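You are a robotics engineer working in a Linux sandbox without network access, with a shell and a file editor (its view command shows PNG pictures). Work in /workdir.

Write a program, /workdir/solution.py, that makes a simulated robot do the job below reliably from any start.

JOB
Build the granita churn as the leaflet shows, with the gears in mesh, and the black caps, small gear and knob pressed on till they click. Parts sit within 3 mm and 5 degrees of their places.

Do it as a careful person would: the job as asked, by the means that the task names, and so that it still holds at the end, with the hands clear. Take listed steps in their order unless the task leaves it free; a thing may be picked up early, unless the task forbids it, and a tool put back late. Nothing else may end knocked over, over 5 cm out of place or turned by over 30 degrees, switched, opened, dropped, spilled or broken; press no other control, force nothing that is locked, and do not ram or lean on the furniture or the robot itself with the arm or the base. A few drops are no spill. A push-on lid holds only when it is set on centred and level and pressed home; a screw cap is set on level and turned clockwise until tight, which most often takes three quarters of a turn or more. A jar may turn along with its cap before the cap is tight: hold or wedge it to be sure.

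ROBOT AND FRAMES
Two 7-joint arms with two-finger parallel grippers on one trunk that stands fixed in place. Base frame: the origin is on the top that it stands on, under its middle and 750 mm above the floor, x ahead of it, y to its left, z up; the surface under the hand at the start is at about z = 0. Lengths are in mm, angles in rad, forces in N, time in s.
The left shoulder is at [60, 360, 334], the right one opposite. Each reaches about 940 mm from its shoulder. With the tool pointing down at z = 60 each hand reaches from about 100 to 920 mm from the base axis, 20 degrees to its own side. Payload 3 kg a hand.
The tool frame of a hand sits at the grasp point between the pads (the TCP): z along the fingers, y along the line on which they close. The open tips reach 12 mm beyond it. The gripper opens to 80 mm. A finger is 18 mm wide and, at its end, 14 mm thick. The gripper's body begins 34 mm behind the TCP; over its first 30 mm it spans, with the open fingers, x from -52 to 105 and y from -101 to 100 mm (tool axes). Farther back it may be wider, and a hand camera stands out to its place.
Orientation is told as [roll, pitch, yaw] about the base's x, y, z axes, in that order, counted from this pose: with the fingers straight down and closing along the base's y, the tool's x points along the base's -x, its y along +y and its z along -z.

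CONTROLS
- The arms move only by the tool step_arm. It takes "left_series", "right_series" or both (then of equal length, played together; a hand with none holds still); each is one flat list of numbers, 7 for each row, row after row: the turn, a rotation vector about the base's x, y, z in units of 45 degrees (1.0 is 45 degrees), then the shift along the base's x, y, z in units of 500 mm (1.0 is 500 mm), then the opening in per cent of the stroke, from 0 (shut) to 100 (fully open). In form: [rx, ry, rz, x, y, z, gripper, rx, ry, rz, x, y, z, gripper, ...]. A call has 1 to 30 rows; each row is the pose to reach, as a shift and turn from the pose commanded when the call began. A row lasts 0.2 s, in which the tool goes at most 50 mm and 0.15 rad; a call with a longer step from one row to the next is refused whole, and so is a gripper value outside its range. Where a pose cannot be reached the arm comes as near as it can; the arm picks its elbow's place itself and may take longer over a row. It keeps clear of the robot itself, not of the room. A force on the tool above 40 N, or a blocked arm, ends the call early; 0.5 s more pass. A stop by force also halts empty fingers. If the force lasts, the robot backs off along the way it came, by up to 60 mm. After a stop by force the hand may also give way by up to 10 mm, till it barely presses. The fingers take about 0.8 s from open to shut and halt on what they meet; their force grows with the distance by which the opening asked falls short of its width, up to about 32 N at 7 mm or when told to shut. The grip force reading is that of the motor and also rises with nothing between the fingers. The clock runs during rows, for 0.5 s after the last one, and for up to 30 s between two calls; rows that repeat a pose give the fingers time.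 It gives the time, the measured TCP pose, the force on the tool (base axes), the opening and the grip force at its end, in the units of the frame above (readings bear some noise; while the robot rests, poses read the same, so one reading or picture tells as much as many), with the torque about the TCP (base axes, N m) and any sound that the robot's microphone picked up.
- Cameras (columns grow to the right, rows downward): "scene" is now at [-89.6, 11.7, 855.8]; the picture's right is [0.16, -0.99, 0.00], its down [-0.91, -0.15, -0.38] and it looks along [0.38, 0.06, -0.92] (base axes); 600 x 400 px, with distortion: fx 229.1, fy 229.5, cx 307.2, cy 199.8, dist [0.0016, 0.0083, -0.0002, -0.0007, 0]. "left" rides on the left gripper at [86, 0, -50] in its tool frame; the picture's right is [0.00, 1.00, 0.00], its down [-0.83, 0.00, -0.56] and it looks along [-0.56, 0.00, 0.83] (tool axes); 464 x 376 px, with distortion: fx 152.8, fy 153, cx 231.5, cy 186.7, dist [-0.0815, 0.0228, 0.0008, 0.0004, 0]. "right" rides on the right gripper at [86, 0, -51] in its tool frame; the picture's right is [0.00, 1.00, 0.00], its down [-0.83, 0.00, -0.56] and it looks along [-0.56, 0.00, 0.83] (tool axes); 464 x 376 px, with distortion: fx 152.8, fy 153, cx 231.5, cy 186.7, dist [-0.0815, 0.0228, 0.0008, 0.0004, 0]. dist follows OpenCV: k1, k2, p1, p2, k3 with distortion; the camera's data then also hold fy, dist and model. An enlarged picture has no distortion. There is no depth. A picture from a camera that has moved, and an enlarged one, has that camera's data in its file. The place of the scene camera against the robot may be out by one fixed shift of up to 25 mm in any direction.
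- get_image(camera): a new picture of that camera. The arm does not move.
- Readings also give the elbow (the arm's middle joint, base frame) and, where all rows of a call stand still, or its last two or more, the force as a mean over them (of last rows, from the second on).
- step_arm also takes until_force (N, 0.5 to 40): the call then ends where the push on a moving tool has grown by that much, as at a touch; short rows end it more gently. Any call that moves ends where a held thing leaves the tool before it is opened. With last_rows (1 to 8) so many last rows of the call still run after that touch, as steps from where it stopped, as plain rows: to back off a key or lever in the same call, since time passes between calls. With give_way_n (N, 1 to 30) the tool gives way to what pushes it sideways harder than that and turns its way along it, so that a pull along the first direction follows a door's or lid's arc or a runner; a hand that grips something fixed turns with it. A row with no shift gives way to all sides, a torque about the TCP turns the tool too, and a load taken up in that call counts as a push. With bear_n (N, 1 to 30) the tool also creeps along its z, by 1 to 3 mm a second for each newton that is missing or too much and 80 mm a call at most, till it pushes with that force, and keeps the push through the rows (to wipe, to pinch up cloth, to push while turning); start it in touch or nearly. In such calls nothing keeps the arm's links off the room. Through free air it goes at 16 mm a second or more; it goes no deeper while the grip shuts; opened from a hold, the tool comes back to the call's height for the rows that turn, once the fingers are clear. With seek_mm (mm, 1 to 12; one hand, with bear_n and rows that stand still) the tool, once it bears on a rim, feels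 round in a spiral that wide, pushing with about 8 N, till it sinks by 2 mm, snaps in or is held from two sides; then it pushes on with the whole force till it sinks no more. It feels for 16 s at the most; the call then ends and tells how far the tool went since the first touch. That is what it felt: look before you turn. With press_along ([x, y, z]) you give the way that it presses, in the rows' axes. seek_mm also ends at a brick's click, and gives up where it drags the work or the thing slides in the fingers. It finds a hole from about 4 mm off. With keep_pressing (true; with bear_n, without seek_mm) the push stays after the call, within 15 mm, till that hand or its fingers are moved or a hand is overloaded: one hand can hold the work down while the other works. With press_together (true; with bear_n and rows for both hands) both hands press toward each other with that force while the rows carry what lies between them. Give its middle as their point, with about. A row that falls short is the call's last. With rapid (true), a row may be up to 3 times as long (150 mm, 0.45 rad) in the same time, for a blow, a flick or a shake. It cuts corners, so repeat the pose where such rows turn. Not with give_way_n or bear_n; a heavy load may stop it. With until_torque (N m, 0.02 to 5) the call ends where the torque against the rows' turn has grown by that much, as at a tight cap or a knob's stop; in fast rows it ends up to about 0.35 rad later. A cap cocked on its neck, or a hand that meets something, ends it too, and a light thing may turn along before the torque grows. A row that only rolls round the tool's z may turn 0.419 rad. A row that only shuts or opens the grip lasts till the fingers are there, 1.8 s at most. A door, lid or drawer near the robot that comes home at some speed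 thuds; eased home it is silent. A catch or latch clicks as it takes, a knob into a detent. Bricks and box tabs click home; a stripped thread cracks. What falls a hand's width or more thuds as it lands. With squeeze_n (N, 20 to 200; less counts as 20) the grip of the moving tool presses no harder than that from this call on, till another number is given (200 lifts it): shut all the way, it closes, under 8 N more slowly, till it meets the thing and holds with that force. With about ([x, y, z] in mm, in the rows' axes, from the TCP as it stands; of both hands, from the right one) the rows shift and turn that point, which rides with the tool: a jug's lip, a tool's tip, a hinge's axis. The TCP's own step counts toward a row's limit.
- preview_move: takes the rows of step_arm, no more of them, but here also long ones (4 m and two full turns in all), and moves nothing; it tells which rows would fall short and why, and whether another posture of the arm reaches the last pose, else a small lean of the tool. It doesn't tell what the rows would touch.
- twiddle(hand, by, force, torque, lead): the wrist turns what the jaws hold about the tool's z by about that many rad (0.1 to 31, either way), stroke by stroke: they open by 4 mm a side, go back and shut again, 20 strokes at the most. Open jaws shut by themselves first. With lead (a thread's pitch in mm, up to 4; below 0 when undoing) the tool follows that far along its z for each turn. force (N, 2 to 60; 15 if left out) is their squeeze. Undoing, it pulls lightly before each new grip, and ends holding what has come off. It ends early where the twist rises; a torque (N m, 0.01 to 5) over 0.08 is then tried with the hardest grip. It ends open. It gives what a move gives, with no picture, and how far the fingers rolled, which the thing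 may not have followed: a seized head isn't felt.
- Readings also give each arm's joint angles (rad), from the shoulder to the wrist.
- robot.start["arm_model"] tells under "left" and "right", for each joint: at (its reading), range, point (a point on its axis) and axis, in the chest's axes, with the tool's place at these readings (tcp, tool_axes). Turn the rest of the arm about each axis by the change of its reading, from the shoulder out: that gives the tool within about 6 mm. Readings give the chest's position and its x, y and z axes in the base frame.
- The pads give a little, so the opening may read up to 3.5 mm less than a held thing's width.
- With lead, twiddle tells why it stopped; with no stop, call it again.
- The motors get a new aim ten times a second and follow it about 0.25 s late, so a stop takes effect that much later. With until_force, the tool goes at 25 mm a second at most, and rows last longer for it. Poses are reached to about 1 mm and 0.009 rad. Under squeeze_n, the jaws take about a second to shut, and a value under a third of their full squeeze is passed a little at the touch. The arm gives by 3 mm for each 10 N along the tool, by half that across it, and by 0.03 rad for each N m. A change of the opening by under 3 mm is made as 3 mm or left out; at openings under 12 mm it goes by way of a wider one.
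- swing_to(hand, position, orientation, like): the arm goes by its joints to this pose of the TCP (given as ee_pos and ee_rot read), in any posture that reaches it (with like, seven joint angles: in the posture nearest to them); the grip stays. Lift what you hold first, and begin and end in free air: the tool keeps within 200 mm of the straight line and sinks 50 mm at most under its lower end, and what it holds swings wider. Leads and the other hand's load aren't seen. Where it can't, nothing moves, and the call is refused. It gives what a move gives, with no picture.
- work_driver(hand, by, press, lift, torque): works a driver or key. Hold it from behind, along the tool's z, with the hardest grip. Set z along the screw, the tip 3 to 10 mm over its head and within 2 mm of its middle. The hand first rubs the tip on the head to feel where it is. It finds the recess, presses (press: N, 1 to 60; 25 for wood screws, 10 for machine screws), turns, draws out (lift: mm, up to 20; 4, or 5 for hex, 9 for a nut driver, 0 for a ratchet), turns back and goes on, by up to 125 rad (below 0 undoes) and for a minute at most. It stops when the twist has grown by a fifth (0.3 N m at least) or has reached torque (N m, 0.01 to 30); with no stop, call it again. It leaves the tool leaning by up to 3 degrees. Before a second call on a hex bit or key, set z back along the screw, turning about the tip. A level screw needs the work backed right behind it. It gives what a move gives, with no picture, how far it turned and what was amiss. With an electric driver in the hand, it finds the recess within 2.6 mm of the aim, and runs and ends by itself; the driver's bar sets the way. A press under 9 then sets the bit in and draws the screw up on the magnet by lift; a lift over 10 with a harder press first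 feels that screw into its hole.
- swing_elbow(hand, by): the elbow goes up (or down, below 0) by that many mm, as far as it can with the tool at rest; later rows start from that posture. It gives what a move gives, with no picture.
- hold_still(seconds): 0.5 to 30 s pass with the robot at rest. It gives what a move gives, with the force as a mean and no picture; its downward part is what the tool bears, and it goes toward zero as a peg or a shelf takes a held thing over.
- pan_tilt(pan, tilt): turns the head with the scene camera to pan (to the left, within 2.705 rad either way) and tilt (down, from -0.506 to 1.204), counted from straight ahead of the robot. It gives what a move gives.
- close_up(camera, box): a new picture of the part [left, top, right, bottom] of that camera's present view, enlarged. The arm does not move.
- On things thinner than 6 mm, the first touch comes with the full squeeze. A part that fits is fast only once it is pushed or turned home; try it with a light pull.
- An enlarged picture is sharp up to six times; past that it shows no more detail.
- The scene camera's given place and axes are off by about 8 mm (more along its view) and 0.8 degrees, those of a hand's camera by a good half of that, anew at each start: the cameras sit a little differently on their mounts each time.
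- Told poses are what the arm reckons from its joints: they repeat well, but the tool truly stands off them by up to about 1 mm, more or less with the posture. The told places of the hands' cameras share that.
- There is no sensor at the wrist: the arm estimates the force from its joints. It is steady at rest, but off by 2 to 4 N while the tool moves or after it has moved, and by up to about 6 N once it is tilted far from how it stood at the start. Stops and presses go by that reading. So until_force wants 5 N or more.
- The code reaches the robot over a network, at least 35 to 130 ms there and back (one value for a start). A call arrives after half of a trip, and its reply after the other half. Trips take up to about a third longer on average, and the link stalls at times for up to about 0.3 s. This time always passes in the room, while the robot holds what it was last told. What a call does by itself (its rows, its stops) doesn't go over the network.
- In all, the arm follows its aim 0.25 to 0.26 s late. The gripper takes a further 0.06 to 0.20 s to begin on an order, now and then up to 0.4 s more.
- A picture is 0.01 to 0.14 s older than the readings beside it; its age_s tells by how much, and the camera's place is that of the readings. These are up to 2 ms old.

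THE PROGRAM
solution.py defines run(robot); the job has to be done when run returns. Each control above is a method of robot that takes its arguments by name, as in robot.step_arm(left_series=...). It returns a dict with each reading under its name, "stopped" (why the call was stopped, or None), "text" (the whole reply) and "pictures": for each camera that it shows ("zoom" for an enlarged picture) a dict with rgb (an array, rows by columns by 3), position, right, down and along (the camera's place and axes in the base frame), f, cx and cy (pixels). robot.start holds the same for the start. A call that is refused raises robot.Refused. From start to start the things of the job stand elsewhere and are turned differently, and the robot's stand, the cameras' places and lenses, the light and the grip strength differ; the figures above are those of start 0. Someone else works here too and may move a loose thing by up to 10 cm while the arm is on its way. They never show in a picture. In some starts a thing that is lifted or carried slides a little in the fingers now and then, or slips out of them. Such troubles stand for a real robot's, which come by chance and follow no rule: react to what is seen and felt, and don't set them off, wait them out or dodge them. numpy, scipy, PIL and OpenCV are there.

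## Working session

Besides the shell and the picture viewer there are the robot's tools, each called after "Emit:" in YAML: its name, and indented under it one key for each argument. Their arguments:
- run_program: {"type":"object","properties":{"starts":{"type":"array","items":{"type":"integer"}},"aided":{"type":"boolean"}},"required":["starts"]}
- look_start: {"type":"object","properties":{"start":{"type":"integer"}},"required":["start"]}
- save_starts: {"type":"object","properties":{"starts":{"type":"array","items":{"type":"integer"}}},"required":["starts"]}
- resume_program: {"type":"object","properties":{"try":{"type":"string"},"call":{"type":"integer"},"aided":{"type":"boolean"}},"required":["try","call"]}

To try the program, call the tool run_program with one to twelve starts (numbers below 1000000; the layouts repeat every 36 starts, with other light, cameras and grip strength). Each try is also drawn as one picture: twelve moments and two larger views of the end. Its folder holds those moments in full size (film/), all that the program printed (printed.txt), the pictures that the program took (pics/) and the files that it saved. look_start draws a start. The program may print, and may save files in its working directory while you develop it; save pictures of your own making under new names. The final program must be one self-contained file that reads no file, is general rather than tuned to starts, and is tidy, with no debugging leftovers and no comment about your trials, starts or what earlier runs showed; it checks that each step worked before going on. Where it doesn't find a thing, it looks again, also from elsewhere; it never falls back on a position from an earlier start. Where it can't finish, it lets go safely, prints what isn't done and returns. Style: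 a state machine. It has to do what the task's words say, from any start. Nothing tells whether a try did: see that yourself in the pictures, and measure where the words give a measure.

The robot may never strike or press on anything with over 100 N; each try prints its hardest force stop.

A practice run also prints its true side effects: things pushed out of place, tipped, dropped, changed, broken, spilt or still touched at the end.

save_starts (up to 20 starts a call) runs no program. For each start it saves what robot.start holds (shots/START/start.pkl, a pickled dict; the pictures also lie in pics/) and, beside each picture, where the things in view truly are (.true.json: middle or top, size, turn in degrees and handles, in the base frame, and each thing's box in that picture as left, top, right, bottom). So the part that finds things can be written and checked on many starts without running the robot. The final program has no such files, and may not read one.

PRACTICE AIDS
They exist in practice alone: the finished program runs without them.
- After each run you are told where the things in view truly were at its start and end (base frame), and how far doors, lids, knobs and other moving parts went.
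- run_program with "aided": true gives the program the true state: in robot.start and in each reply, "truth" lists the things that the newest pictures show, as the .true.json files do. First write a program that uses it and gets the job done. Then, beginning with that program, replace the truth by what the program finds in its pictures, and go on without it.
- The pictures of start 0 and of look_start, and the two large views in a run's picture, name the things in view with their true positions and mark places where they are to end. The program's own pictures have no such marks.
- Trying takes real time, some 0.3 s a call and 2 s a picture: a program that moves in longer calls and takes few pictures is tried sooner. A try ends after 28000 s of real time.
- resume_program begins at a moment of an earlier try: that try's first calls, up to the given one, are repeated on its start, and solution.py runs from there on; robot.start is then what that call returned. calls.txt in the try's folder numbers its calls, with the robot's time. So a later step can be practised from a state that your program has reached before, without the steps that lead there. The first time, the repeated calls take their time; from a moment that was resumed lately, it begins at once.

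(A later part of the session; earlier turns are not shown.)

```bash
cd /workdir && sed -n 420,812p src/i_churn.py
```

```text
            if not views:
                raise Trouble(f'the {hand.name} hand reached no point of view')
            hand.wood = np.median([view.wood for view in views if view.colours], 0)
            self.close_views += views
        self.walls = np.minimum(bench_limits(self.wide_views) - 5, 735)
        return self.find_stand

    def find_stand(self):
        found = candidates(STAND.rests, self.close_views, 0)
        if not found:
            raise Trouble('the stand is not to be seen')
        self.stand = Part(STAND, *found[0][1:])
        self.parts = [self.stand]
        return self.calibrate

    def calibrate(self):
        """Finds how each camera truly sits on its hand, from views all round the stand.

        The hand that gets farther round it also tells where the stand is.
        """
        stand, seen = self.stand, []
        rounds = [self.views_round_stand(hand) for hand in reversed(self.hands)]
        for views in sorted(filter(None, rounds), key=lambda views: norm(np.mean([view.pose[:2, 0] for view in views], 0))):
            pose, support = fit_camera(stand.shape, stand.pose, views, bool(seen))
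            if support > 0.7 and len(views) > 1:
                hand = views[0].hand
                hand.correction, hand.aimed = inverse(views[0].told) @ views[0].pose, True
                stand.local, seen = pose, seen + views
        if not seen:
            raise Trouble('the cameras could not be calibrated on the stand')
        for view in self.close_views + self.wide_views:
            view.pose = view.told @ view.hand.correction
        vote = badge_side(stand.pose, seen + self.close_views)
        if abs(vote) < 0.1:
            raise Trouble('the badge on the stand is not to be seen')
        stand.local = stand.pose @ turn(Z * PI * (vote < 0))
        return self.map_bench

    def map_bench(self):
        for kind in (PACK, CAN, PADDLE, LID, BRIDGE, LARGE_GEAR, CAP, SMALL_GEAR, KNOB):
            missing = sum(step.kind is kind for step in STEPS)
            for mark, rest, spot in candidates(kind.rests[:1], self.close_views, missing):
                if missing and mark > FOUND and self.is_new(part := Part(kind, rest, spot)):
                    self.parts.append(part)
                    missing -= 1
        self.clutter = clutter(obstacle_points(self.wide_views), self.parts)
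        self.wide_views = []
        return self.choose

    # ------------------------------------------------------------ states: fetching a part

    def choose(self):
        """Picks the next part and a plan for it: straight to its seat if that is easy, else by way of a free spot."""
        if len(self.built) == len(STEPS):
            return self.finish
        if not self.loose():
            return self.seek
        best = self.cheapest(self.loose(), self.seats, EASY)
        in_reach = [] if best else [part for part in self.loose() if self.best_plan(part, None, HARD)]
        for offer in (self.stopovers, self.seats, functools.partial(self.stopovers, bound=HARD),
                      self.turnovers, functools.partial(self.turnovers, index=2)):
            best = best or self.cheapest(in_reach, offer, HARD)
        if not best:
            return self.make_room
        self.adopt(best)
        best.part.local = best.part_pose
        return self.approach

    def make_room(self):
        """Plans a short tug, at the next part or else at the stand, after which a hand can take that part."""
        choices = [(part, [part]) for part in self.loose()]
        if any(norm(origin(part.pose) - origin(self.stand.pose)) < 320 for part in self.loose()):
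            choices.append((self.stand, [part for part in self.built if part.kind is PACK]))
        for thing, handles in choices:
            plans = [plan for plan in (self.best_plan(part, None, 3 * HARD) for part in handles) if plan]
            for length in (42, 75, 110) if plans else ():
                tugs = [tug for way in length * circle(12) if (tug := self.best_tug(thing, plans, way))]
                if tugs:
                    self.plan = min(tugs, key=lambda tug: tug.cost)
                    return self.tug
        return self.trim_margins

    def trim_margins(self):
        """Gives up some of the safety margin over the clutter near the next part; the hand will feel its way there."""
        for part in self.loose():
            self.clutter[norm(self.clutter[:, :2] - origin(part.pose)[:2]) < 150, 2] -= 12
        self.setbacks += 4
        raise Trouble(f'there is no clear way to take the {self.step.kind.name}')

    def tug(self):
        """Slides a part over the bench, or the stand by a pack that sits in it."""
        hand, part, plan = self.hand, self.part, self.plan
        thing, way = part.holder or part, origin(plan.bring.poses[2]) - origin(plan.fetch.poses[2])
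        self.setbacks += 2
        self.go_to(plan.fetch)
        hand.grip(opening_for(plan.grasp))
        if thing is part:
            part.local = plan.part_pose
            self.sight_loose(8, 0.35, False)
        pose = part.spot @ plan.grasp.pose if thing is part else plan.fetch.poses[2]
        hand.move(raised(pose, plan.fetch.lift), until_force=BUMP)
        self.close_fingers(pose)
        hand.slide(way + Z, pace=3, until_force=34)
        moved = shift(*(origin(hand.pose) - origin(pose))[:2])
        thing.local = moved @ thing.spot @ turn(Z * plan.grasp.skew) @ thing.rest.pose if thing is part else moved @ thing.pose
        self.retreat = plan.bring.poses[1][2, 3], plan.bring.poses[0]
        self.let_go()
        return self.choose if thing is part else self.seek_stand

    def approach(self):
        self.go_to(self.plan.fetch)
        if self.hand.opening < Hand.STROKE:
            self.hand.grip(Hand.STROKE)
        self.sight_loose(8, 0.35, True)
        shifted = norm(self.part.skin - carry(self.plan.part_pose, self.part.shape.skin)).max()
        if shifted > 4:
            self.retreat = None
            return self.choose
        return self.grasp

    def grasp(self):
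        part, hand = self.part, self.hand
        hand.grip(opening_for(self.plan.grasp))
        hand.move(raised(part.spot @ self.plan.grasp.pose, self.plan.fetch.lift), until_force=BUMP)
        self.sight_loose(2, 0.2, False)
        self.close_on(part.spot @ self.plan.grasp.pose)
        way_out = self.trunk.way_out(part.skin)
        if way_out.any():
            hand.slide(Z * 5)
            hand.slide(way_out, pace=10)
        return self.carry

    def close_fingers(self, pose):
        """Goes down around the part and grips it."""
        self.hand.move(raised(pose, 5), pace=6, until_force=TOUCH + 1)
        self.hand.move(pose, pace=3)
        self.hand.grip(0)
        if abs(self.hand.gap - self.plan.grasp.width) > 2.5:
            raise Lost(f'the fingers did not close on the {self.part.kind.name} as they should')

    def close_on(self, pose):
        """Grips the part and notes how it lies in the fingers."""
        part, hand = self.part, self.hand
        self.close_fingers(pose)
        part.local = part.local if part.holder else part.spot @ turn(Z * self.plan.grasp.skew) @ part.rest.pose
        view = self.look(hand, part, 10)
        x, _, z = carry(inverse(view.tool), origin(pose))
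        nod = rotvec_between(view.tool, pose) @ pose[:3, 1]
        part.holder, part.local = hand, shift(x, 0, z) @ turn(Y * nod) @ inverse(pose) @ part.pose
        seen, self.clarity = self.fit_load(view, part.local)
        self.bias = inverse(seen) @ part.local
        hand.take_on(carry(part.local, part.shape.skin))
        self.clicks = hand.clicks

    def carry(self):
        self.back_off()
        self.sight_load()
        self.go_to(self.plan.bring)
        return self.set_down if on_bench(self.part.kind, self.plan.target) else self.insert

    def route(self):
        """Plans anew for the part in the hand: to its seat or, after repeated trouble, to a free spot."""
        part, plan, hand = self.part, self.plan, self.hand
        room, load = self.room(hand), carry(part.local, part.shape.skin[::8])
        offers = [self.seats, self.stopovers] if self.setbacks % 3 else [self.stopovers, self.seats]
        for offer in offers + [self.turnovers, functools.partial(self.turnovers, index=2)]:
            targets = offer(part)
            places = self.allowed(hand, priced(room, targets, inverse(part.local), plan.grasp.width + RELEASE))
            bring = targets and best_way(room, hand.arm, places, hand.gap, load, HARD, *self.heights(targets))
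            if bring:
                self.adopt(plan._replace(bring=bring, target=targets[bring.end][1]))
                return self.carry
        raise Trouble(f'there is nowhere to take the {part.kind.name}')

    def set_down(self):
        part, hand = self.part, self.hand
        self.sight_load()
        pose = self.plan.target @ inverse(part.local)
        hand.move(raised(pose, NEAR))
        if hand.slide(-Z * (NEAR - 5), pace=5, until_force=TOUCH):
            hand.slide(-Z * min(7, hand.clearance - 0.6), pace=1.2, until_force=5)
        rest = min(part.kind.rests, key=lambda each: norm(each.pose[2, :3] - self.plan.target[2, :3]))
        part.lay(rest, self.plan.target @ inverse(rest.pose))
        self.let_go()
        self.setbacks += 1
        return self.choose

    # ------------------------------------------------------------ states: building it in

    def insert(self):
        """Brings the part over its seat, looking at both on the way down."""
        part, step, hand = self.part, self.step, self.hand
        for height in (step.lead + 14, step.lead + 2.5):
            self.sight_load()
            self.sight_seat()
            over = raised(self.seat() @ self.aim, height) @ inverse(part.local)
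            hand.align(over, carry(part.local, part.shape.skin[::10]))
        self.retreat = over[2, 3] + 8, self.retreat[1]
        return self.lower

    def lower(self):
        """Lowers the part till it bears, and feels for the way on wherever it catches."""
        hand, catches = self.hand, 0
        while self.height() > 4:
            before = self.height()
            way, pace = (12, 1.5) if before > self.step.lead - 4 or catches else (before - 3, 4)
            if not hand.slide(-Z * min(way, before - 2), pace=pace, until_force=TOUCH) and self.height() > before - 1:
                self.sight_load()
                if self.height() < max(4, self.step.lead - 60):
                    break
                catches += 1
                if catches > 4:
                    raise Trouble(f'the {self.part.kind.name} did not go in')
                self.work_free(catches)
        return self.press

    def work_free(self, catches):
        """Twists the large gear into mesh; feels in a spiral for any other hole."""
        hand, down = self.hand, [0, 0, -1]
        if self.part.kind is LARGE_GEAR and self.height() < GEAR_THICKNESS + 1 and catches % 2:
            twists = np.outer(np.sin(np.arange(1, 17) * PI / 8), (0, 0, 0, 0, 0, 0.12))
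            hand.rows(twists, bear_n=6, press_along=down, about=(origin(self.part.pose) - origin(hand.pose)).tolist())
        else:
            hand.rows(np.zeros((3, 6)), bear_n=12, seek_mm=3, press_along=down)

    def press(self):
        for push in (16, 23) if self.step.clicks else (10,):
            if self.hand.clicks == self.clicks:
                self.hand.slide(-Z * (max(self.height(), 0) + 3 + 0.4 * push), pace=1.2, until_force=push)
        return self.centre if self.part.kind is LID else self.release

    def centre(self):
        """Draws the can and the paddle onto the stand's axis by the lid, so that the bridge will go on."""
        off = origin(self.stand.pose) - origin(self.part.pose)
        self.hand.align(shift(*off[:2], 0.6) @ self.hand.pose, np.zeros((1, 3)))
        for part in self.built[-2:]:
            part.local = shift(*-origin(part.local)[:2]) @ part.local
        return self.release

    def release(self):
        self.part.attach(self.stand, self.seat() @ self.aim)
        self.let_go()
        return self.check

    def check(self):
        """Looks whether the part sits as it should."""
        part, hand = self.part, self.hand
        hand.grip(Hand.STROKE)
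        if not self.sight_built():
            raise Lost(f'the {part.kind.name} is not on its seat')
        clicked = hand.clicks != self.clicks
        if self.height() > (5 if clicked else 2.5) or self.step.clicks and not clicked:
            self.setbacks += 2
            return self.push_home if self.step.clicks and self.height() < 5 else self.retake
        self.built.append(part)
        self.setbacks, self.barred, self.traces, self.clues, self.decoys = 0, [], [], [], []
        return self.choose

    def retake(self):
        """Takes off a part that is not home, to set it on anew; a light pull tells whether it is fast after all."""
        hand, pose = self.hand, self.part.pose @ hold_of(self.part.rest, self.plan.grasp)
        self.go_to(self.plan.bring)
        hand.grip(opening_for(self.plan.grasp))
        hand.move(raised(pose, NEAR), until_force=BUMP)
        self.retreat = pose[2, 3] + self.step.lead + 14, self.retreat[1]
        self.close_on(pose)
        if hand.slide(Z * 8, pace=1.5, until_force=12):
            return self.carry
        self.clicks -= self.step.clicks
        return self.press

    def push_home(self):
        """Presses on the top of a part that has not clicked, with the fingers shut."""
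        part, hand = self.part, self.hand
        top = part.skin[:, 2].max()
        room, ends = self.room(hand, without=part), [tool_at(*origin(part.pose)[:2], top + 11.7, yaw) for yaw in spins(0)]
        way = best_way(room, hand.arm, priced(room, [(0.0, end) for end in ends], np.eye(4), 0), 0, np.zeros((1, 3)),
                       HARD, rise=70)
        if not way:
            raise Trouble(f'there is no way to press on the {part.kind.name}')
        self.go_to(way)
        hand.grip(0)
        hand.move(raised(way.poses[-1], 5), pace=10)
        hand.slide(-Z * 24, pace=1.2, until_force=30)
        self.back_off()
        return self.retake if hand.clicks == self.clicks else self.check

    # ------------------------------------------------------------ states: trouble and the end

    def recover(self):
        """Gets the hand back into free air and decides where to take up the job again."""
        if self.wide_views or not self.stand:
            return self.survey
        if self.failed in (self.trim_margins, self.route):
            self.barred = []
        if self.failed in (self.grasp, self.tug):
            self.barred.append((self.hand.name, self.plan.fetch.poses[-1]))
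        if not self.plan or self.part not in self.parts:
            return self.choose
        part, hand = self.part, self.hand
        if part in self.built:
            if self.retreat:
                self.let_go()
            return self.seek_stand if self.failed == self.tug else self.choose
        if hand.held_gap:
            self.back_off()
            return self.seek_stand if isinstance(self.trouble, StandMoved) else self.route
        slipped, missed = part.holder is hand, isinstance(self.trouble, Lost)
        if slipped and self.failed in (self.insert, self.lower, self.press):
            return self.release
        if slipped or missed:
            self.traces = [origin(pose) * (1, 1, 0) for pose in [part.pose] + [self.plan.part_pose] * slipped]
            self.clues, self.decoys = list(self.traces), []
            self.parts.remove(part)
        self.let_go()
        return self.seek_stand if isinstance(self.trouble, StandMoved) else self.resume

    def resume(self):
        """Takes up the job again by what has become of the part."""
        if self.part not in self.parts:
            return self.seek
        if self.part.holder is self.hand:
            return self.route
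        return self.choose if self.part.holder is None or self.part in self.built else self.check

    def seek(self):
        """Looks for a missing part: around where it was last seen, then all over the bench."""
        kind = self.step.kind
        if self.clues:
            views = self.views_over(self.clues.pop(0), 170, 300)
        else:
            self.setbacks, self.decoys = self.setbacks + 3, self.decoys[-3:]
            views = [hand.look(BELOW_FINGERS) for hand in self.hands for _ in self.tour(hand, self.setbacks)]
        finds = [(mark, Part(kind, rest, spot)) for mark, rest, spot in candidates(kind.rests, views, 3) if mark > LIKELY]
        finds = sorted(((mark - self.doubt(find), find) for mark, find in finds), key=lambda each: -each[0])
        self.leads = [find for mark, find in finds if mark > LIKELY]
        return self.inspect

    def inspect(self):
        """Takes a close look at the likeliest lead, to tell whether it is the part and which way up it lies."""
        kind = self.step.kind
        leads = [lead for lead in self.leads if all(norm(origin(lead.spot) - decoy) > 20 for decoy in self.decoys)]
        if not leads:
            return self.seek
        near, skin = origin(leads[0].spot), leads[0].skin
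        mark, rest, spot = identify(kind, self.views_over(skin[::10], 25, skin[:, 2].max() + 130), near)
        if mark < FOUND or mark - self.doubt(part := Part(kind, rest, spot)) < FOUND:
            self.decoys.append(near)
            self.setbacks += 1
            return self.inspect if len(self.decoys) % 2 else self.seek
        self.parts.append(part)
        self.clutter = apart_from([part], self.clutter)
        return self.choose

    def seek_stand(self):
        """Finds the stand again after it has been moved."""
        stand = self.stand
        views = self.views_over(origin(stand.pose), 220, 380)
        found = [spot for mark, _, spot in candidates(STAND.rests, views, 0) if mark > 0.2
                 and norm(origin(spot) - origin(stand.pose)) < 160]
        if found:
            stand.local = found[0] @ turn(Z * PI * (found[0][:3, 0] @ stand.pose[:3, 0] < 0))
        self.sight_stand(views)
        return self.resume

    def give_up(self):
        """Puts down what is held, clears the hands away and tells what is left to do."""
        for last_step in (self.put_away, *(functools.partial(self.park, hand) for hand in self.hands)):
            try:
                last_step()
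            except (Trouble, self.robot.Refused) as trouble:
                print(f'give_up: {trouble}')
        print('Not done:', ', '.join(step.kind.name for step in STEPS[len(self.built):]) or 'parking the hands')

    def put_away(self):
        if self.plan and self.hand.held_gap:
            self.back_off()
            self.adopt(self.plan._replace(bring=self.plan.fetch, target=self.plan.part_pose))
            self.go_to(self.plan.bring)
            self.set_down()
        elif self.plan:
            self.let_go()

    def finish(self):
        for hand in self.hands:
            self.park(hand)
        print('The churn is built.')


def run(robot):
    Churn(robot).run()
```

```bash
cd /workdir && cat src/g_kit.py && cat dev/seat4.py
```

```text
# ---------------------------------------------------------------- how the parts lie, are held and go together

CELL = 3.0
BENCH = np.stack(np.meshgrid(np.arange(-20, 790, CELL), np.arange(-1000, 790, CELL), indexing='ij'), -1)
PAD = np.array([(x, 0, z) for x in np.linspace(-9, 9, 19) for z in np.linspace(-7, 11.7, 19)])
LEANS = ((0.0, 0.0), (0.2, 0.5), (-0.2, 0.6), (0.4, 1.0), (-0.4, 1.2), (0.6, 1.8))
FINE = (0.0, PI / 36, -PI / 36)
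EASY, HARD = 5.5, 30.0  # bounds on the cost of a plan; a grasp that costs more will only do for a tug

# The closing fingers turn the part on the bench by `skew`.
Grasp = collections.namedtuple('Grasp', 'pose width cost skew', defaults=[0.0])


def pinches(width, tip, top, headings, leans=LEANS, x=0.0, y=0.0, cost=0.0, beyond=0.0):
    """Grasps with the fingertips at the height `tip`, and the pads, as far as they lie below `top`, around (x, y).

    That point lies `beyond` mm farther out toward the tips of a leaning hand.
    """
    grasps = []
    for heading, (lean, lean_cost) in itertools.product(headings, leans):
        pose = tool_at(0, 0, 0, heading, lean)
        pad, ahead = carry(pose, PAD), unit(pose[:3, 2] * (1, 1, 0))
        z = max(tip - pad[:, 2].min(), 2.5 - carry(pose, hand_corners(0)[8:])[:, 2].min())
        touching = pad[pad[:, 2] + z < top]
        if len(touching) > 12:
            middle = touching.mean(0) + beyond * ahead
            if np.sum(np.abs((touching - middle) @ ahead + 2 * (cost > HARD)) < 0.5) >= 3:
                grasps.append(Grasp(shift(x - middle[0], y - middle[1], z) @ pose, width, cost + lean_cost))
    return grasps


def reaches(width, tip, top, headings, cost=0.0):
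    """Grasps with the hand leaning far over, for things that lie close to the robot."""
    leans = ((-0.55, 2.0), (0.8, 2.2), (0.88, 2.4), (0.95, 2.6), (-0.62, 2.8))
    return [grasp for beyond in (0, 3, 5.5, 8, 10.5) for grasp in pinches(
        width, tip, top, headings, leans, cost=cost + beyond ** 2 / 12 + HARD * (beyond > 4), beyond=beyond)]


def askew(grasps):
    """The grasps, and the same with the hand turned so that it has to swing the part round as it closes."""
    return grasps + [Grasp(turn(Z * skew) @ grasp.pose, grasp.width, grasp.cost + 3 + 4 * abs(skew), skew)
                     for grasp in grasps for skew in (0.3, -0.3, 0.65, -0.65)]


def slants(width, x, z, y=0.0, cost=0.0):
    """Grasps at a point by a hand that leans toward +x; leaning the other way, it turns that side of the part up."""
    leans = ((0, PI / 4, 0.0), (0, 0.62, 0.3), (0, 0.95, 0.3), (PI, -PI / 4, 0.3), (PI, -0.62, 0.5))
    return [Grasp(tool_at(x, y, z, heading, lean), width, cost + extra) for heading, lean, extra in leans]


def lifts(width, tip, top, x=0.0, headings=(0, PI)):
    """Grasps that only serve to bring a fallen part to a better place."""
    return pinches(width, tip, top, headings, LEANS[:5], x, cost=EASY)


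def spins(period):
    """The turns after which a thing is the same again; a period of 0 stands for a round thing."""
    return np.arange(0, 2 * PI - 0.01, period or PI / 12)


class Rest:
    """A way in which a part lies on the bench; `pose` is the part's pose in a frame on the bench below it.

    It is looked for at the height `level`. It is the same again after a turn by `period`,
    and nearly the same after one by `alike`.
    """

    def __init__(self, shape, level, period, grasps, alike=None, pose=np.eye(4)):
        self.shape, self.level, self.pose = shape.moved(pose), level, pose
        self.period, self.alike = period, alike or period
        self.grasps = sorted(grasps, key=lambda grasp: grasp.cost)
        self.radius = norm(self.shape.skin[:, :2]).max()

    def stencil(self):
        """Weights, a millimetre apart, that respond to the paint as it shows from straight above."""
        reach = np.arange(-np.ceil(self.radius) - 21, np.ceil(self.radius) + 22)
        points = np.stack(np.meshgrid(reach, reach, [0], indexing='ij'), -1).reshape(-1, 3)
        inside = np.concatenate([self.shape.shows_paint(chunk, Z * 1e5) for chunk in np.array_split(points, 20)])
        apart = ndimage.distance_transform_edt(~inside.reshape(len(reach), -1))
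        inside, around = apart < 1.5, (apart > 6) & (apart < 20)
        return (inside / inside.sum() - 0.9 * around / around.sum()).astype(np.float32)

    def response(self, share, yaw):
        size = len(self.stencil)
        cells = 2 * int(size / CELL / 2) + 1
        warp = cv2.getRotationMatrix2D((size // 2, size // 2), np.degrees(yaw), 1 / CELL)
        warp[:, 2] += cells // 2 - size // 2
        weights = cv2.warpAffine(cv2.GaussianBlur(self.stencil, (0, 0), CELL / 2), warp, (cells, cells))
        return cv2.filter2D(share, -1, weights * CELL ** 2, borderType=cv2.BORDER_REPLICATE)


# Built in, a part is the same again after a turn by `period`. It is laid out in the first of its `rests`;
# after a fall it may be in another one.
Kind = collections.namedtuple('Kind', 'name shape period rests')


def upright(name, shape, level, period, grasps, alike=None):
    return Kind(name, shape, period, [Rest(shape, level, period, grasps, alike)])


def add_side(kind, height, grasps, spin=0.0, alike=PI, shape=None):
    """Lets a part lie with its axis at `height` and its top toward +x."""
    pose = shift(-kind.shape.skin[:, 2].max() / 2, 0, height) @ turn(Y * PI / 2) @ turn(Z * spin)
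    kind.rests.append(Rest(shape or kind.shape, 1.5 * height, 2 * PI, grasps, alike, pose))


def add_upside_down(kind, grasps, spin=0.0):
    top = kind.shape.skin[:, 2].max()
    kind.rests.append(Rest(kind.shape, top, kind.period, grasps, pose=shift(z=top) @ turn(Y * PI) @ turn(Z * spin)))


def knob_kind():
    """The knob lies on its side: a hand that leans one way takes it, and leans the other way to set it on."""
    shape, lying = knob_shape(), shift(-16.5, 0, 8.5) @ turn(Y * np.radians(88))
    grasps = (pinches(18, 1.4, 15.6, [0], ((PI / 4, 0.0), (0.65, 0.4), (0.92, 0.6)), x=2.5)
              + askew(pinches(18, 1.4, 15.6, [0, PI], LEANS[:5], cost=EASY) + reaches(18, 1.4, 13, [0, PI], EASY))
              + pinches(33, 1.4, 15.6, [PI / 2, -PI / 2], LEANS[:5], cost=EASY + 3)
              + reaches(33, 1.4, 13, [PI / 2, -PI / 2], EASY + 3))
    return Kind('knob', shape, 0, [Rest(shape, 9, 2 * PI, grasps, PI, lying)])


STAND = upright('stand', stand_shape(), 80, PI, [])
PACK = upright('chiller pack', pack_shape(), 80, PI,
               askew(pinches(20, 75.8, 92, [0]) + reaches(20, 75.8, 92, [0]))
               + pinches(66, 75.8, 92, [PI / 2], cost=0.2) + pinches(66, 82, 92, [PI / 2], cost=1.7)
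               + [grasp for x in (20, -20) for grasp in pinches(20, 75.8, 92, [0], x=x, cost=1.2)]
               + reaches(66, 80, 92, [PI / 2]))
CAN = upright('can', can_shape(), 103, 0,
              pinches(3.6, 78, 105, [0, PI], y=40.6) + pinches(3.6, 95.7, 105, [0, PI], y=40.6, cost=2.5))
PADDLE = upright('paddle', paddle_shape(), 70, PI / 2, pinches(10, 110, 134, np.arange(4) * PI / 8))
LID = upright('lid', lid_shape(), 9, 0,
              pinches(27, 12, 27, [0]) + pinches(27, 17, 27, [0], cost=2.0) + reaches(27, 13, 27, FINE))
BRIDGE = upright('bridge', bridge_shape(), 6, 2 * PI,
                 [grasp for x in (2, 18, -15, 55, -50, 88, -88) for grasp in pinches(
                     30, 1.6, 9, [0, PI], x=x, cost=abs(x - 2) / 15)]
                 + pinches(7.5, 11.5, 24, np.arange(1, 24) * PI / 12, x=AXLE_X, cost=5.0), PI)
CAP = upright('cap', cap_shape(), 12, 0, pinches(19, 2.2, 16, [0]) + reaches(19, 2.2, 16, FINE))
SMALL_GEAR = upright('small gear', small_gear_shape(), 10, PI / 6,
                     pinches(16.5, 13.2, 20.5, [0, PI / 12]) + reaches(16.5, 13, 20.5, np.arange(4) * PI / 24))
BETWEEN_TEETH = CRANK_TO_TOOTH + PI / 24 + spins(PI / 12)
LARGE_GEAR = upright('large gear', large_gear_shape(), 8, 2 * PI,
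                     pinches(50.5, 1.6, 11, BETWEEN_TEETH) + reaches(50.5, 1.6, 11, BETWEEN_TEETH), PI / 12)
KNOB = knob_kind()

add_side(PACK, 10.05, slants(66, 43.6, 16.4) + slants(66, 30, 16.4, cost=0.5) + slants(66, 30, 20, cost=1.5)
         + lifts(66, 1.6, 17) + lifts(66, 1.6, 17, 30) + lifts(66, 1.6, 17, -30), PI / 2, shape=striped_pack_shape())
add_side(PACK, 33.05, slants(20, 43.6, 48) + slants(20, 32, 54, cost=0.5) + lifts(20, 46, 63), shape=striped_pack_shape())
add_side(CAN, 42, slants(4.5, 47, 45, 40.3) + slants(4.5, 47, 45, -40.3))
add_side(PADDLE, 27.4, slants(10, 48, 29) + lifts(10, 15, 33, 20), PI / 4, 2 * PI)
add_side(CAP, 10, slants(19, 8, 16.4) + slants(19, 11, 20, cost=1.0) + lifts(19, 1.6, 18)
         + lifts(18, 1.6, 17, headings=(PI / 2, -PI / 2)), alike=PI / 2)
add_upside_down(CAP, slants(19, 10, 20) + lifts(19, 2.2, 16, headings=[0]))
add_side(SMALL_GEAR, 13.3, slants(16.5, 16.5, 16.4) + lifts(26.4, 1.6, 20, -5), PI / 12)
add_upside_down(SMALL_GEAR, slants(26.4, 6.7, 20) + lifts(26.4, 9, 22, headings=[0]), PI / 12)

# The leaflet's steps. A part goes to the place `at` on its `base`, at the height `z` and the turn `yaw`
# in the stand's frame. It first meets something `lead` mm above that.
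Step = collections.namedtuple('Step', 'kind base at z yaw lead clicks')
STEPS = (
    [Step(PACK, STAND, carry(pose, -Y * SLOT_Y)[:2], FLOOR_Z, yaw_of(pose), 73, False) for pose in QUARTERS]
    + [Step(CAN, STAND, (0, 0), FLOOR_Z, 0, 94, False),
       Step(PADDLE, STAND, (0, 0), 16, 0, 101, False),
       Step(LID, PADDLE, (0, 0), 110, 0, 55, False),
       Step(BRIDGE, STAND, (0, 0), BRIDGE_Z, 0, 25, False)]
    + [Step(CAP, STAND, (side * POST_X, 0), 150, 0, 14, True) for side in (1, -1)]
    + [Step(SMALL_GEAR, BRIDGE, (0, 0), 150.8, np.radians(11.4), 15, True),
       Step(LARGE_GEAR, BRIDGE, (AXLE_X, 0), 151, -PI / 2, 16, False),
       Step(KNOB, LARGE_GEAR, (CRANK_RADIUS, 0), 163.3, 0, 14, True)])


class Part:
    """A part of the kit. Its pose is told in the frame of its `holder`: the bench (None), a hand or the stand."""

    def __init__(self, kind, rest, spot):
        self.kind, self.shape = kind, kind.shape
        self.lay(rest, spot)

    def lay(self, rest, spot):
        self.rest, self.holder, self.local = rest, None, spot @ rest.pose

    def attach(self, holder, pose):
        self.holder, self.local = holder, inverse(holder.pose) @ pose

    @property
    def pose(self):
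        return self.local if self.holder is None else self.holder.pose @ self.local

    @property
    def spot(self):
        return self.pose @ inverse(self.rest.pose)

    @property
    def skin(self):
        return carry(self.pose, self.shape.skin)


# ---------------------------------------------------------------- choosing a grasp and the ways to and from it

# The poses of a way lead from free air down to the `end`-th of the poses that were on offer.
Way = collections.namedtuple('Way', 'cost poses lift posture end')
NEAR, RELEASE = 35.0, 9.0
DRIFTS = ((0, 0.0), (70, 0.0), (70, 0.9), (70, -0.9), (130, 0.0), (110, 1.5), (110, -1.5))  # how far, and which way round


def opening_for(grasp):
    return min(Hand.STROKE, (grasp.width + 18 * abs(np.sin(grasp.skew))) / np.cos(grasp.skew) + 12)


def hold_of(rest, grasp):
    """The tool's pose in the frame of the part, once the fingers have closed on it."""
    return inverse(rest.pose) @ turn(-Z * grasp.skew) @ grasp.pose


def tightness(room):
    return 2.5 * np.exp(-room / 7) if room > 1.5 else np.inf


def on_bench(kind, pose):
    return carry(pose, kind.shape.skin)[:, 2].min() < FLOOR_Z / 2


def priced(room, targets, hold, gap):
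    """The (cost, tool pose) pairs for holding a part at each of the `targets` (cost, pose)."""
    return [(cost + tightness(room.around_hand(pose @ hold, gap)), pose @ hold) for cost, pose in targets]


def between(start, end, count):
    return [shift(*(origin(end) - origin(start)) * share) @ start for share in np.linspace(0, 1, count)]


def passable(room, near, hover, gap, load):
    """Whether the hand and its load have room between two poses close to the robot."""
    poses = between(near, hover, 13)
    passed = np.vstack([carry(pose, load) for pose in poses[4::2]])
    slanting = norm(origin(hover)[:2] - origin(near)[:2]) > 1
    return (room.around_trunk(passed) > 4 and (not slanting or room.around_points(passed).min() > 3)
            and all(room.around_hand(pose, gap) > 1.5 for pose in poses))


def best_way(room, arm, ends, gap, load, bound, plumbs=(NEAR, 22.0), rise=130.0):
    """The cheapest way down to one of the `ends` (cost, tool pose), with `load` (points) in the hand on part of it.

    Its last stretch, as long as one of the `plumbs`, is plumb. Close to the robot it may come in on a slant.
    """
    best = None
    for index, (cost, end) in sorted(enumerate(ends), key=lambda each: each[1][0]):
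        if cost >= bound:
            break
        outward = np.r_[min(origin(end)[:2] - np.vstack([(0, 0), room.trunk.axes]), key=norm), 0]
        close = norm(outward) < 300
        least = close and room.best_posture(arm, [end], bound - cost)
        for (drift, aside), lift in itertools.product(DRIFTS, plumbs) if least else [(DRIFTS[0], plumbs[0])] * (not close):
            extra = cost + drift / 300 + abs(aside) / 2 + (plumbs[0] - lift) / 15
            if close and extra + least[0] >= bound:
                continue
            near, hover = raised(end, lift), shift(*carry(turn(Z * aside), drift * unit(outward)) + Z * rise) @ end
            found = ((not close or passable(room, near, hover, gap, load))
                     and room.best_posture(arm, between(hover, near, 2 + close) + [end], bound - extra))
            if found:
                bound = extra + found[0]
                best = Way(bound, [hover, near, end], lift, found[1], index)
    return best
from off import *
from mont import mont
lib.fit=debug._fit
D=pickle.load(open('/workdir/dev/seats.pkl','rb'));S=LARGE_GEAR.shape
def mk(P0,vs):
    return [View(d,p,[(hand_shape(gap),tool)]+[(KINDS[k].shape,q) for k,q in others if norm(origin(q)-origin(P0))<250],w) for d,p,tool,gap,others,w in vs]
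if __name__=='__main__':
  ims=[]
  for name,P0,vs,truth in [D[i] for i in (0,2,7,8,12,19)]:
    for v in mk(P0,vs):
        P,s=best_fit(S,(P0,search(S,P0,[v],(2.5,2.5,2,0,0,PI/24))),[v],(1.5,1.5,1.5,0,0,.04))
        ims.append(overlay(v,[(S,P)],text=name+f' {s:.2f}'))
  mont('/tmp/a.png',ims,4,1)
```

```bash
cd /workdir && cat src/d_fit.py
```

```text
# ---------------------------------------------------------------- pictures and the edge fitter

def camera_pose(picture):
    pose = np.eye(4)
    axes = np.stack([picture['right'], picture['down'], picture['along']], 1)
    pose[:3, :3] = Rotation.from_matrix(axes).as_matrix()
    pose[:3, 3] = picture['position']
    return pose


def sample(image, pixels):
    """The image's values at (column, row) positions of any array shape."""
    flat = np.asarray(pixels, np.float32).reshape(-1, 2)
    padded = np.zeros((-(-len(flat) // 512) * 512, 2), np.float32)
    padded[:len(flat)] = flat
    values = cv2.remap(image, padded.reshape(-1, 512, 2), None, cv2.INTER_LINEAR,
                       borderMode=cv2.BORDER_REPLICATE)
    return values.reshape((-1,) + image.shape[2:])[:len(flat)].reshape(np.shape(pixels)[:-1] + image.shape[2:])


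def tones_of(rgb, floor):
    """Lightness and two colour differences, all as logarithms so that shade hardly alters the colour."""
    red, green, blue = np.moveaxis(np.log(rgb.astype(np.float32) + floor), 2, 0)
    return np.dstack([(red + green + blue) / 3, 1.2 * (red - green), 0.6 * (red + green) - 1.2 * blue])


def wood_tone(tones, guess=(0.24, 0.5), spread=0.3):
    """The median tone of the pixels whose colour is near the guess; None if there are few."""
    pixels = tones[::4, ::4].reshape(-1, 3)
    for width in (spread, 0.1):
        near = pixels[norm(pixels[:, 1:] - guess) < width]
        if len(near) < 0.04 * len(pixels):
            return None
        tone = np.median(near, 0)
        guess = tone[1:]
    return tone


def window(values, limits, soft):
    return np.clip(np.minimum(values - limits[0], limits[1] - values) / soft + 0.5, 0, 1)


class View:
    """A picture without distortion, with its camera's pose and the (shape, pose) pairs in its way."""

    def __init__(self, picture, pose, blockers=(), wood=None):
        self.rgb, self.f = np.ascontiguousarray(picture['rgb']), picture['f']
        self.centre = np.array([picture['cx'], picture['cy']], float)
        self.pose, self.blockers = pose, list(blockers)
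        self.size = np.array(self.rgb.shape[1::-1])
        if picture.get('dist') is not None:
            given = np.array([[self.f, 0, self.centre[0]], [0, picture['fy'], self.centre[1]], [0, 0, 1]])
            self.rgb = cv2.undistort(self.rgb, given, np.asarray(picture['dist'], float), None, self.matrix())
        self.wood = wood

    def colours(self):
        """Hue and saturation, with the wood as white balance, and lightness against the wood nearby."""
        tones = tones_of(cv2.GaussianBlur(self.rgb.astype(np.float32), (0, 0), 0.8), 8)
        wood = wood_tone(tones) if self.wood is None else wood_tone(tones, self.wood[1:], 0.12)
        if wood is not None:
            self.wood = wood
        elif self.wood is None:
            self.wood = np.array([np.median(tones[..., 0]), 0.24, 0.5])
        light, a, b = np.moveaxis(tones - self.wood.astype(np.float32), 2, 0)
        wooden = (np.hypot(a, b) < 0.12).astype(np.float32)
        nearby = cv2.blur(light * wooden, (61, 61)) / (cv2.blur(wooden, (61, 61)) + 0.03)
        return np.degrees(np.arctan2(b + 0.52, a + 0.26)) % 360, np.hypot(a + 0.26, b + 0.52), light - nearby

    def open(self):
        """Which pixels show the room, and not a blocker or the picture's blank rim."""
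        pixels = np.stack(np.meshgrid(*[np.arange(1.5, extent, 4) for extent in self.size]), -1)
        shown = self.shows(origin(self.pose) + 200 * self.rays(pixels.reshape(-1, 2)), 4.0).reshape(pixels.shape[:2])
        shown = np.kron(shown, np.ones((4, 4), bool))[:self.size[1], :self.size[0]]
        return shown & ndimage.binary_erosion(self.rgb.any(2), iterations=2)

    def likeness(self, paint):
        """0 to 1 for each pixel: how much it looks like the paint."""
        shares = [window(*each) for each in zip(self.colours, paint, (8, 0.14, 0.25))]
        return np.prod(shares, 0).astype(np.float32)

    def matrix(self):
        return np.array([[self.f, 0, self.centre[0]], [0, self.f, self.centre[1]], [0, 0, 1]])

    def project(self, points):
        local = (np.asarray(points, float) - self.pose[:3, 3]) @ self.pose[:3, :3]
        return self.centre + self.f * local[..., :2] / np.maximum(local[..., 2:], 1.0)

    def contains(self, pixels, border=3):
        return ((pixels >= border) & (pixels <= self.size - 1 - border)).all(-1)

    def rays(self, pixels):
        flat = (np.asarray(pixels, float) - self.centre) / self.f
        return np.concatenate([flat, np.ones_like(flat[..., :1])], -1) @ self.pose[:3, :3].T

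    def on_level(self, pixels, z):
        """Where the pixels' rays meet the level z."""
        rays = self.rays(pixels)
        return origin(self.pose) + rays * (z - self.pose[2, 3]) / np.minimum(rays[..., 2:], -1e-3)

    def pixel_size(self, point):
        return max((point - origin(self.pose)) @ self.pose[:3, 2], 20.0) / self.f

    @functools.lru_cache(maxsize=20)
    def blurred(self, sigma):
        """The picture's tones, blurred."""
        return cv2.GaussianBlur(tones_of(self.rgb, 20), (0, 0), sigma)

    def shows(self, points, margin=1.5):
        """Which points (base frame) lie in the picture with no blocker before them."""
        shown = self.contains(self.project(points))
        for shape, pose in self.blockers:
            back = inverse(pose)
            shown[shown] = ~shape.hides(carry(back, points[shown]), carry(back, origin(self.pose)), margin)
        return shown


def edge_normals(shape, pose, view, points, directions):
    """The edges' normals in the picture, and the change of tone to be expected along each."""
    pixels = view.project(carry(pose, points))
    normals = unit(view.project(carry(pose, points + 0.1 * directions)) - pixels)[:, ::-1] * (1, -1)
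    if shape.paint.tint is None:
        return normals, np.zeros((len(points), 3))
    back, step = inverse(pose), np.clip(0.7 / view.pixel_size(origin(pose)), 1, 4) * normals
    sides = carry(back, origin(view.pose) + view.rays(np.vstack([pixels + step, pixels - step])))
    ahead, behind = shape.shows_paint(sides, carry(back, origin(view.pose))).reshape(2, -1).astype(float)
    return normals, np.outer(ahead - behind, unit(np.array(shape.paint.tint, float)))


def visible_edges(shape, pose, view, spacing=5.0):
    """The shape's edge points (own frame) that the view should show, with what edge_normals() tells."""
    eye = carry(inverse(pose), origin(view.pose))
    points, directions = shape.edges(eye, spacing * view.pixel_size(origin(pose)))
    keep = view.shows(carry(pose, points))
    keep[keep] = ~shape.hides(points[keep], eye)
    if not keep.any():
        return points[keep], np.zeros((0, 2)), np.zeros((0, 3))
    return (points[keep], *edge_normals(shape, pose, view, points[keep], directions[keep]))


def edge_count(shape, pose, views):
    return sum(len(visible_edges(shape, pose, view)[0]) for view in views)


def edge_strength(change, expected):
    """0 to 1: how much a change of tone looks like an edge; one of the wrong sense counts little."""
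    size = norm(change)
    sense = (change * expected).sum(-1) / np.maximum(size, 1e-6)
    return size / (size + 0.05) * np.clip(0.8 + 2 * sense, 0.1, 1)


def nearest_edges(view, pixels, normals, expected, reach):
    """For each pixel, the offset along its normal to the likeliest edge, and that edge's strength."""
    blur = round(max(0.7, reach / 6), 1)
    offsets = np.arange(-reach - blur, reach + 1.2 * blur, blur / 2)
    lines = pixels[:, None] + offsets[:, None] * normals[:, None]
    along = normals[:, None, ::-1] * (1, -1)
    profile = np.mean([sample(view.blurred(blur), lines + side * along) for side in (-1.5, 0, 1.5)], 0)
    change = profile[:, 2:] - profile[:, :-2]
    slope = norm(change)
    before, here, after = slope[:, :-2], slope[:, 1:-1], slope[:, 2:]
    places = offsets[2:-2] + blur / 4 * (after - before) / np.maximum(2 * here - before - after, 1e-9)
    peaks = (here > before) & (here >= after) & (here > 0.01)
    strength = peaks * edge_strength(change[:, 1:-1], expected[:, None])
    best = (strength * np.exp(-np.minimum((1.5 * places / reach) ** 2, 20))).argmax(1)
    rows = np.arange(len(pixels))
    return places[rows, best] * (strength[rows, best] > 0), strength[rows, best]


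def best_step(shape, pose, views, steps, blur):
    """The pose after the one of `steps` (as for nudged) that lays its edges best on the views'."""
    steps = np.asarray(steps, float)
    turns = Rotation.from_rotvec(steps[:, 3:]).as_matrix()
    score = np.zeros(len(steps))
    for view in views:
        points, normals, expected = visible_edges(shape, pose, view, 4.0)
        every = slice(None, None, len(points) // 160 + 1)
        points, normals, expected = points[every], normals[every], expected[every]
        if len(points):
            pixels = view.project(carry(pose, points @ turns.transpose(0, 2, 1) + steps[:, None, :3]))
            image = view.blurred(round(blur, 1))
            change = sample(image, pixels + normals * blur / 2) - sample(image, pixels - normals * blur / 2)
            score += (edge_strength(change, expected) * view.contains(pixels)).mean(1)
    return nudged(pose, steps[score.argmax()])


def search(shape, pose, views, span, pitch=3.0):
    """Tries all poses within `span` (as for nudged) of the given one, about `pitch` pixels apart."""
    size = np.mean([view.pixel_size(origin(pose)) for view in views])
    extent = norm(shape.edges(Z * 1e3, 10.0)[0][:, :2]).max()
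    scale = np.r_[np.ones(3), np.full(3, extent)] / size
    while np.prod(2 * np.ceil(span * scale / pitch) + 1) > 4000:
        pitch *= 1.15
    axes = [np.linspace(-out, out, 2 * int(np.ceil(out * each / pitch)) + 1) for out, each in zip(span, scale)]
    pose = best_step(shape, pose, views, list(itertools.product(*axes)), 0.6 * pitch)
    return search(shape, pose, views, (np.asarray(span) > 0) * pitch / scale) if pitch > 4.5 else pose


def pixel_slopes(view, pose, points, normals):
    """How far each edge point moves along its normal for a small nudge of the shape, and of the camera."""
    to_camera = inverse(view.pose) @ pose
    local = carry(to_camera, points)
    pull = view.f / local[:, 2:] * np.c_[normals, -(normals * local[:, :2]).sum(1) / local[:, 2]]
    own = pull @ to_camera[:3, :3]
    return np.hstack([own, np.cross(points, own), -pull, -np.cross(local, pull)])


def fit(shape, pose, views, freedom, reaches=(8, 5, 3, 2, 2), camera_freedom=np.zeros(6)):
    """Refines a pose on the views' edges; `freedom` is how far it may be out, as for nudged().

    With `camera_freedom` the views' own poses are refined too, all by the same nudge.
    Returns the pose and the share of the shape's edges that the pictures bear out.
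    """
    freedom = np.r_[freedom, camera_freedom].astype(float)
    free = np.flatnonzero(freedom)
    total, support = np.zeros(12), 0.0
    for reach in reaches:
        rows, misses, weights = [], [], []
        for view in views:
            points, normals, expected = visible_edges(shape, pose, view)
            if len(points):
                offsets, strength = nearest_edges(view, view.project(carry(pose, points)), normals, expected, reach)
                rows.append(pixel_slopes(view, pose, points, normals)[:, free])
                misses.append(offsets)
                weights.append(strength)
        if sum(map(len, misses)) < 12:
            return pose, 0.0
        rows, misses, weights = np.vstack(rows), np.concatenate(misses), np.concatenate(weights)
        prior = 4.0 / freedom[free] ** 2
        step = np.zeros(len(free))
        for width in reach * np.array([0.6, 0.4, 0.3, 0.25, 0.25]):
            trust = weights / (1 + ((misses - rows @ step) / width) ** 2) ** 2
            step = np.linalg.solve(rows.T * trust @ rows + np.diag(prior),
                                   rows.T * trust @ misses - prior * total[free])
        support = np.mean((weights > 0.2) & (np.abs(misses - rows @ step) < 1.2))
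        change = np.zeros(12)
        change[free] = step
        pose, total = nudged(pose, change[:6]), total + change
        for view in views:
            view.pose = nudged(view.pose, change[6:])
    return pose, float(support)


def best_fit(shape, starts, views, freedom):
    return max((fit(shape, start, views, freedom) for start in starts), key=lambda each: each[1])


def fit_camera(shape, pose, views, known):
    """Corrects the poses of one camera's views of a shape that stands on the bench; returns what fit() does.

    Each view alone shows the shape somewhere else, which gives a first guess at the camera's offset
    and, unless that is well `known`, at the shape's place.
    """
    fits = [fit(shape, search(shape, pose, [view], (24, 24, 0, 0, 0, 0.05)), [view], (6, 6, 12, 0, 0, 0.05),
                (12, 8, 5, 3, 2)) for view in views]
    weights = np.repeat([support ** 2 for _, support in fits], 3)
    rows = np.vstack([np.c_[X, Y, -view.pose[:3, :3]] for view in views]) * np.r_[[not known] * 2, 1, 1, 1]
    misses = np.concatenate([origin(each) - origin(pose) for each, _ in fits])
    guess = np.linalg.solve(rows.T * weights @ rows + 0.02 * np.eye(5), rows.T * weights @ misses)
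    for view in views:
        view.pose = view.pose @ shift(*guess[2:])
    if not known:
        pose = standing(*origin(pose)[:2] + guess[:2], 0, yaw_of(max(fits, key=lambda each: each[1])[0]))
    freedom = (1, 1, 1, 0, 0, 0.015) if known else (8, 8, 1, 0, 0, 0.05)
    return fit(shape, pose, views, freedom, (10, 7, 5, 3, 2, 2), (8, 8, 8, 0.02, 0.02, 0.02))


def evidence(shape, pose, view):
    """How far a view bears a pose out: by the edges, by the paint, and how much of the shape it shows."""
    points, normals, expected = visible_edges(shape, pose, view)
    if len(points) < 8:
        return 0.0, 0.0, 0.0
    offsets, strength = nearest_edges(view, view.project(carry(pose, points)), normals, expected, 3)
    support = np.mean((strength > 0.2) * np.clip(2 - np.abs(offsets) / 0.9, 0, 1))
    outline = view.project(carry(pose, shape.skin))
    low, high = outline.min(0), outline.max(0)
    pitch = (high - low).max() / 22
    pixels = np.stack(np.meshgrid(*[np.arange(a - 3 * pitch, b + 3 * pitch, pitch) for a, b in zip(low, high)]), -1)
    back, eye = inverse(pose), origin(view.pose)
    depth = view.pixel_size(carry(pose, shape.skin.mean(0))) * view.f
    sights = (eye + view.rays(pixels) * depth).reshape(-1, 3)
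    inside = shape.shows_paint(carry(back, sights), carry(back, eye)).reshape(pixels.shape[:2])
    around = ndimage.binary_dilation(inside, iterations=3) & ~ndimage.binary_dilation(inside)
    shown = view.shows(sights).reshape(inside.shape)
    like = sample(view.likeness(shape.paint), pixels)
    inner, outer = [like[mask & shown].sum() / max((mask & shown).sum(), 1) for mask in (inside, around)]
    return float(support), float(inner - 0.7 * outer), (inside & shown).sum() / max(inside.sum(), 1)
```

```bash
cd /workdir && cat dev/sub.py && cat src/b_shape.py | sed -n 1,149p
```

```text
def sub(path,old,new,count=1):
    path='/workdir/'+path
    s=open(path).read()
    assert old in s,(path,old)
    open(path,'w').write(s.replace(old,new) if count==0 else s.replace(old,new,count))
def between(path,a,b,new):
    path='/workdir/'+path
    s=open(path).read();i=s.index(a);j=s.index(b,i) if b else len(s)
    open(path,'w').write(s[:i]+new+s[j:])

# ---------------------------------------------------------------- shapes

class Shape:
    """A rigid thing: rods and rings give its edges in a picture, convex solids give its bulk.

    Its `paint` holds for the solids that are added before bare() is called.
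    """

    def __init__(self, paint=None):
        self.rods, self.rings, self.solids = [], [], []
        self.paint, self.painted = paint, np.inf

    def bare(self):
        self.painted = len(self.solids)

    def moved(self, pose):
        """The same shape, told in another frame."""
        shape, axes = Shape(self.paint), pose[:3, :3]
        shape.painted = self.painted
        shape.rods = [(carry(pose, a), carry(pose, b), *radii) for a, b, *radii in self.rods]
        shape.rings = [(carry(pose, centre), radius, axes @ own) for centre, radius, own in self.rings]
        shape.solids = [(normals @ axes.T, offsets + normals @ axes.T @ origin(pose)) for normals, offsets in self.solids]
        return shape

    def rod(self, a, b, radius_a=0.0, radius_b=None):
        """A cone's two outlines; with no radius, a crease."""
        self.rods.append((np.array(a, float), np.array(b, float), radius_a,
                          radius_a if radius_b is None else radius_b))

    def path(self, corners):
        for a, b in zip(corners, corners[1:]):
            self.rod(a, b)

    def ring(self, centre, radius):
        self.rings.append((np.array(centre, float), radius, np.eye(3)))

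    def block(self, low, high, pose=np.eye(4)):
        normals = np.vstack([np.eye(3), -np.eye(3)]) @ pose[:3, :3].T
        offsets = np.r_[np.maximum(low, high), -np.minimum(low, high)]
        self.solids.append((normals, offsets + normals @ origin(pose)))

    def hull(self, corners):
        planes = np.unique(ConvexHull(corners).equations.round(5), axis=0)
        self.solids.append((planes[:, :3], -planes[:, 3]))

    def rounded_block(self, low, high, radius):
        """A block with rounded edges, and its outline."""
        low, high = np.minimum(low, high) + radius, np.maximum(low, high) - radius
        corners = np.array(list(itertools.product(*zip(low, high))))
        for a, b in itertools.combinations(corners, 2):
            if np.count_nonzero(a != b) == 1:
                self.rod(a, b, radius)
        normals = unit(np.array([n for n in itertools.product((-1.0, 0, 1), repeat=3) if any(n)]))
        self.solids.append((normals, (normals @ corners.T).max(1) + 0.92 * radius))

    def cone(self, x, y, radius_a, z_a, radius_b, z_b):
        around = circle(20)
        normals = np.vstack([unit(around * (z_b - z_a) + Z * (radius_a - radius_b)), Z, -Z])
        rim = np.array([x, y, z_a]) + around * radius_a * 0.987
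        self.solids.append((normals, np.r_[(normals[:-2] * rim).sum(1), z_b, -z_a]))

    def turned(self, profile, x=0.0, y=0.0, plain=()):
        """A body of revolution from (radius, z) pairs, bottom first; `plain` pairs show no crease."""
        for index, (radius, z) in enumerate(profile):
            if index not in plain:
                self.ring((x, y, z), radius)
        for (radius_a, z_a), (radius_b, z_b) in zip(profile, profile[1:]):
            if z_b > z_a:
                self.rod((x, y, z_a), (x, y, z_b), radius_a, radius_b)
                self.cone(x, y, radius_a, z_a, radius_b, z_b)

    def edges(self, eye, spacing):
        """Points on the edges as seen from `eye`, hidden or not, and the edges' directions."""
        points, directions = [np.zeros((0, 3))], [np.zeros((0, 3))]
        for a, b, radius_a, radius_b in self.rods:
            length = np.linalg.norm(b - a)
            lines = [(a, b)] if radius_a == radius_b == 0 else outlines(a, b, radius_a, radius_b, eye)
            count = max(1, round(length / spacing))
            for start, end in lines:
                points.append(start + np.outer((np.arange(count) + 0.5) / count, end - start))
                directions.append(np.tile(unit(end - start), (count, 1)))
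        for centre, radius, axes in self.rings:
            around = circle(max(8, round(2 * PI * radius / spacing)), 0.1) @ axes.T
            points.append(centre + radius * around)
            directions.append(np.cross(axes[:, 2], around))
        return np.vstack(points), np.vstack(directions)

    def hits(self, points, eye, margin):
        """For each solid, grown by `margin`: the share of the way from `eye` to each point at which it is met."""
        rays, shares = points - eye, []
        for normals, offsets in self.solids:
            speed = normals @ rays.T
            when = (offsets + margin - normals @ eye)[:, None] / np.where(np.abs(speed) < 1e-9, 1e-9, speed)
            enter = np.where(speed < 0, when, 0).max(0)
            leave = np.where(speed >= 0, when, np.inf).min(0)
            shares.append(np.where((0 < enter) & (enter < leave), enter, np.inf))
        return np.array(shares).reshape(len(self.solids), len(points))

    def hides(self, points, eye, margin=-0.15):
        return (self.hits(points, eye, margin) < 1).any(0)

    def shows_paint(self, points, eye):
        """Whether the line of sight through each point first meets a painted solid."""
        shares = self.hits(points, eye, 0.0)
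        return np.isfinite(shares.min(0)) & (shares.argmin(0) < self.painted)

    def skin(self):
        """Points all over the shape's surface, a few millimetres apart."""
        eyes = 1e4 * np.vstack([np.eye(3), -np.eye(3)]) + 1.0
        outline = np.vstack([self.edges(eye, 3.0)[0] for eye in eyes[:2]])
        low, high = outline.min(0), outline.max(0)
        points = [outline]
        for axis, eye in zip(itertools.cycle(range(3)), eyes):
            spans = [[low[i]] if i == axis else np.arange(low[i] + 1, high[i], 5.0) for i in range(3)]
            grid = np.stack(np.meshgrid(*spans), -1).reshape(-1, 3)
            share = self.hits(grid, eye, 0.0).min(0)
            met = np.isfinite(share)
            points.append(eye + (grid[met] - eye) * share[met, None])
        return thinned(np.vstack(points), 3.0)

    def distance(self, points):
        """A lower bound of each point's distance from the shape; below 0 inside it."""
        return np.min([(normals @ points.T - offsets[:, None]).max(0) for normals, offsets in self.solids], 0)


def thinned(points, cell):
    return points[np.unique(np.round(points / cell).astype(int), axis=0, return_index=True)[1]]


def as_balls(points, radius):
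    return np.c_[points, np.full(len(points), radius)]


def outlines(a, b, radius_a, radius_b, eye):
    """The two lines along which a cone is seen edge-on."""
    length = np.linalg.norm(b - a)
    axis = (b - a) / length
    height = (eye - a) @ axis
    across = eye - a - height * axis
    cosine = (radius_a + (radius_b - radius_a) * height / length) / max(np.linalg.norm(across), 1e-9)
    if abs(cosine) >= 1:
        return []
    across = unit(across)
    sideways = np.cross(axis, across) * np.sqrt(1 - cosine ** 2)
    return [(a + radius_a * out, b + radius_b * out)
            for out in (across * cosine + sideways, across * cosine - sideways)]
```

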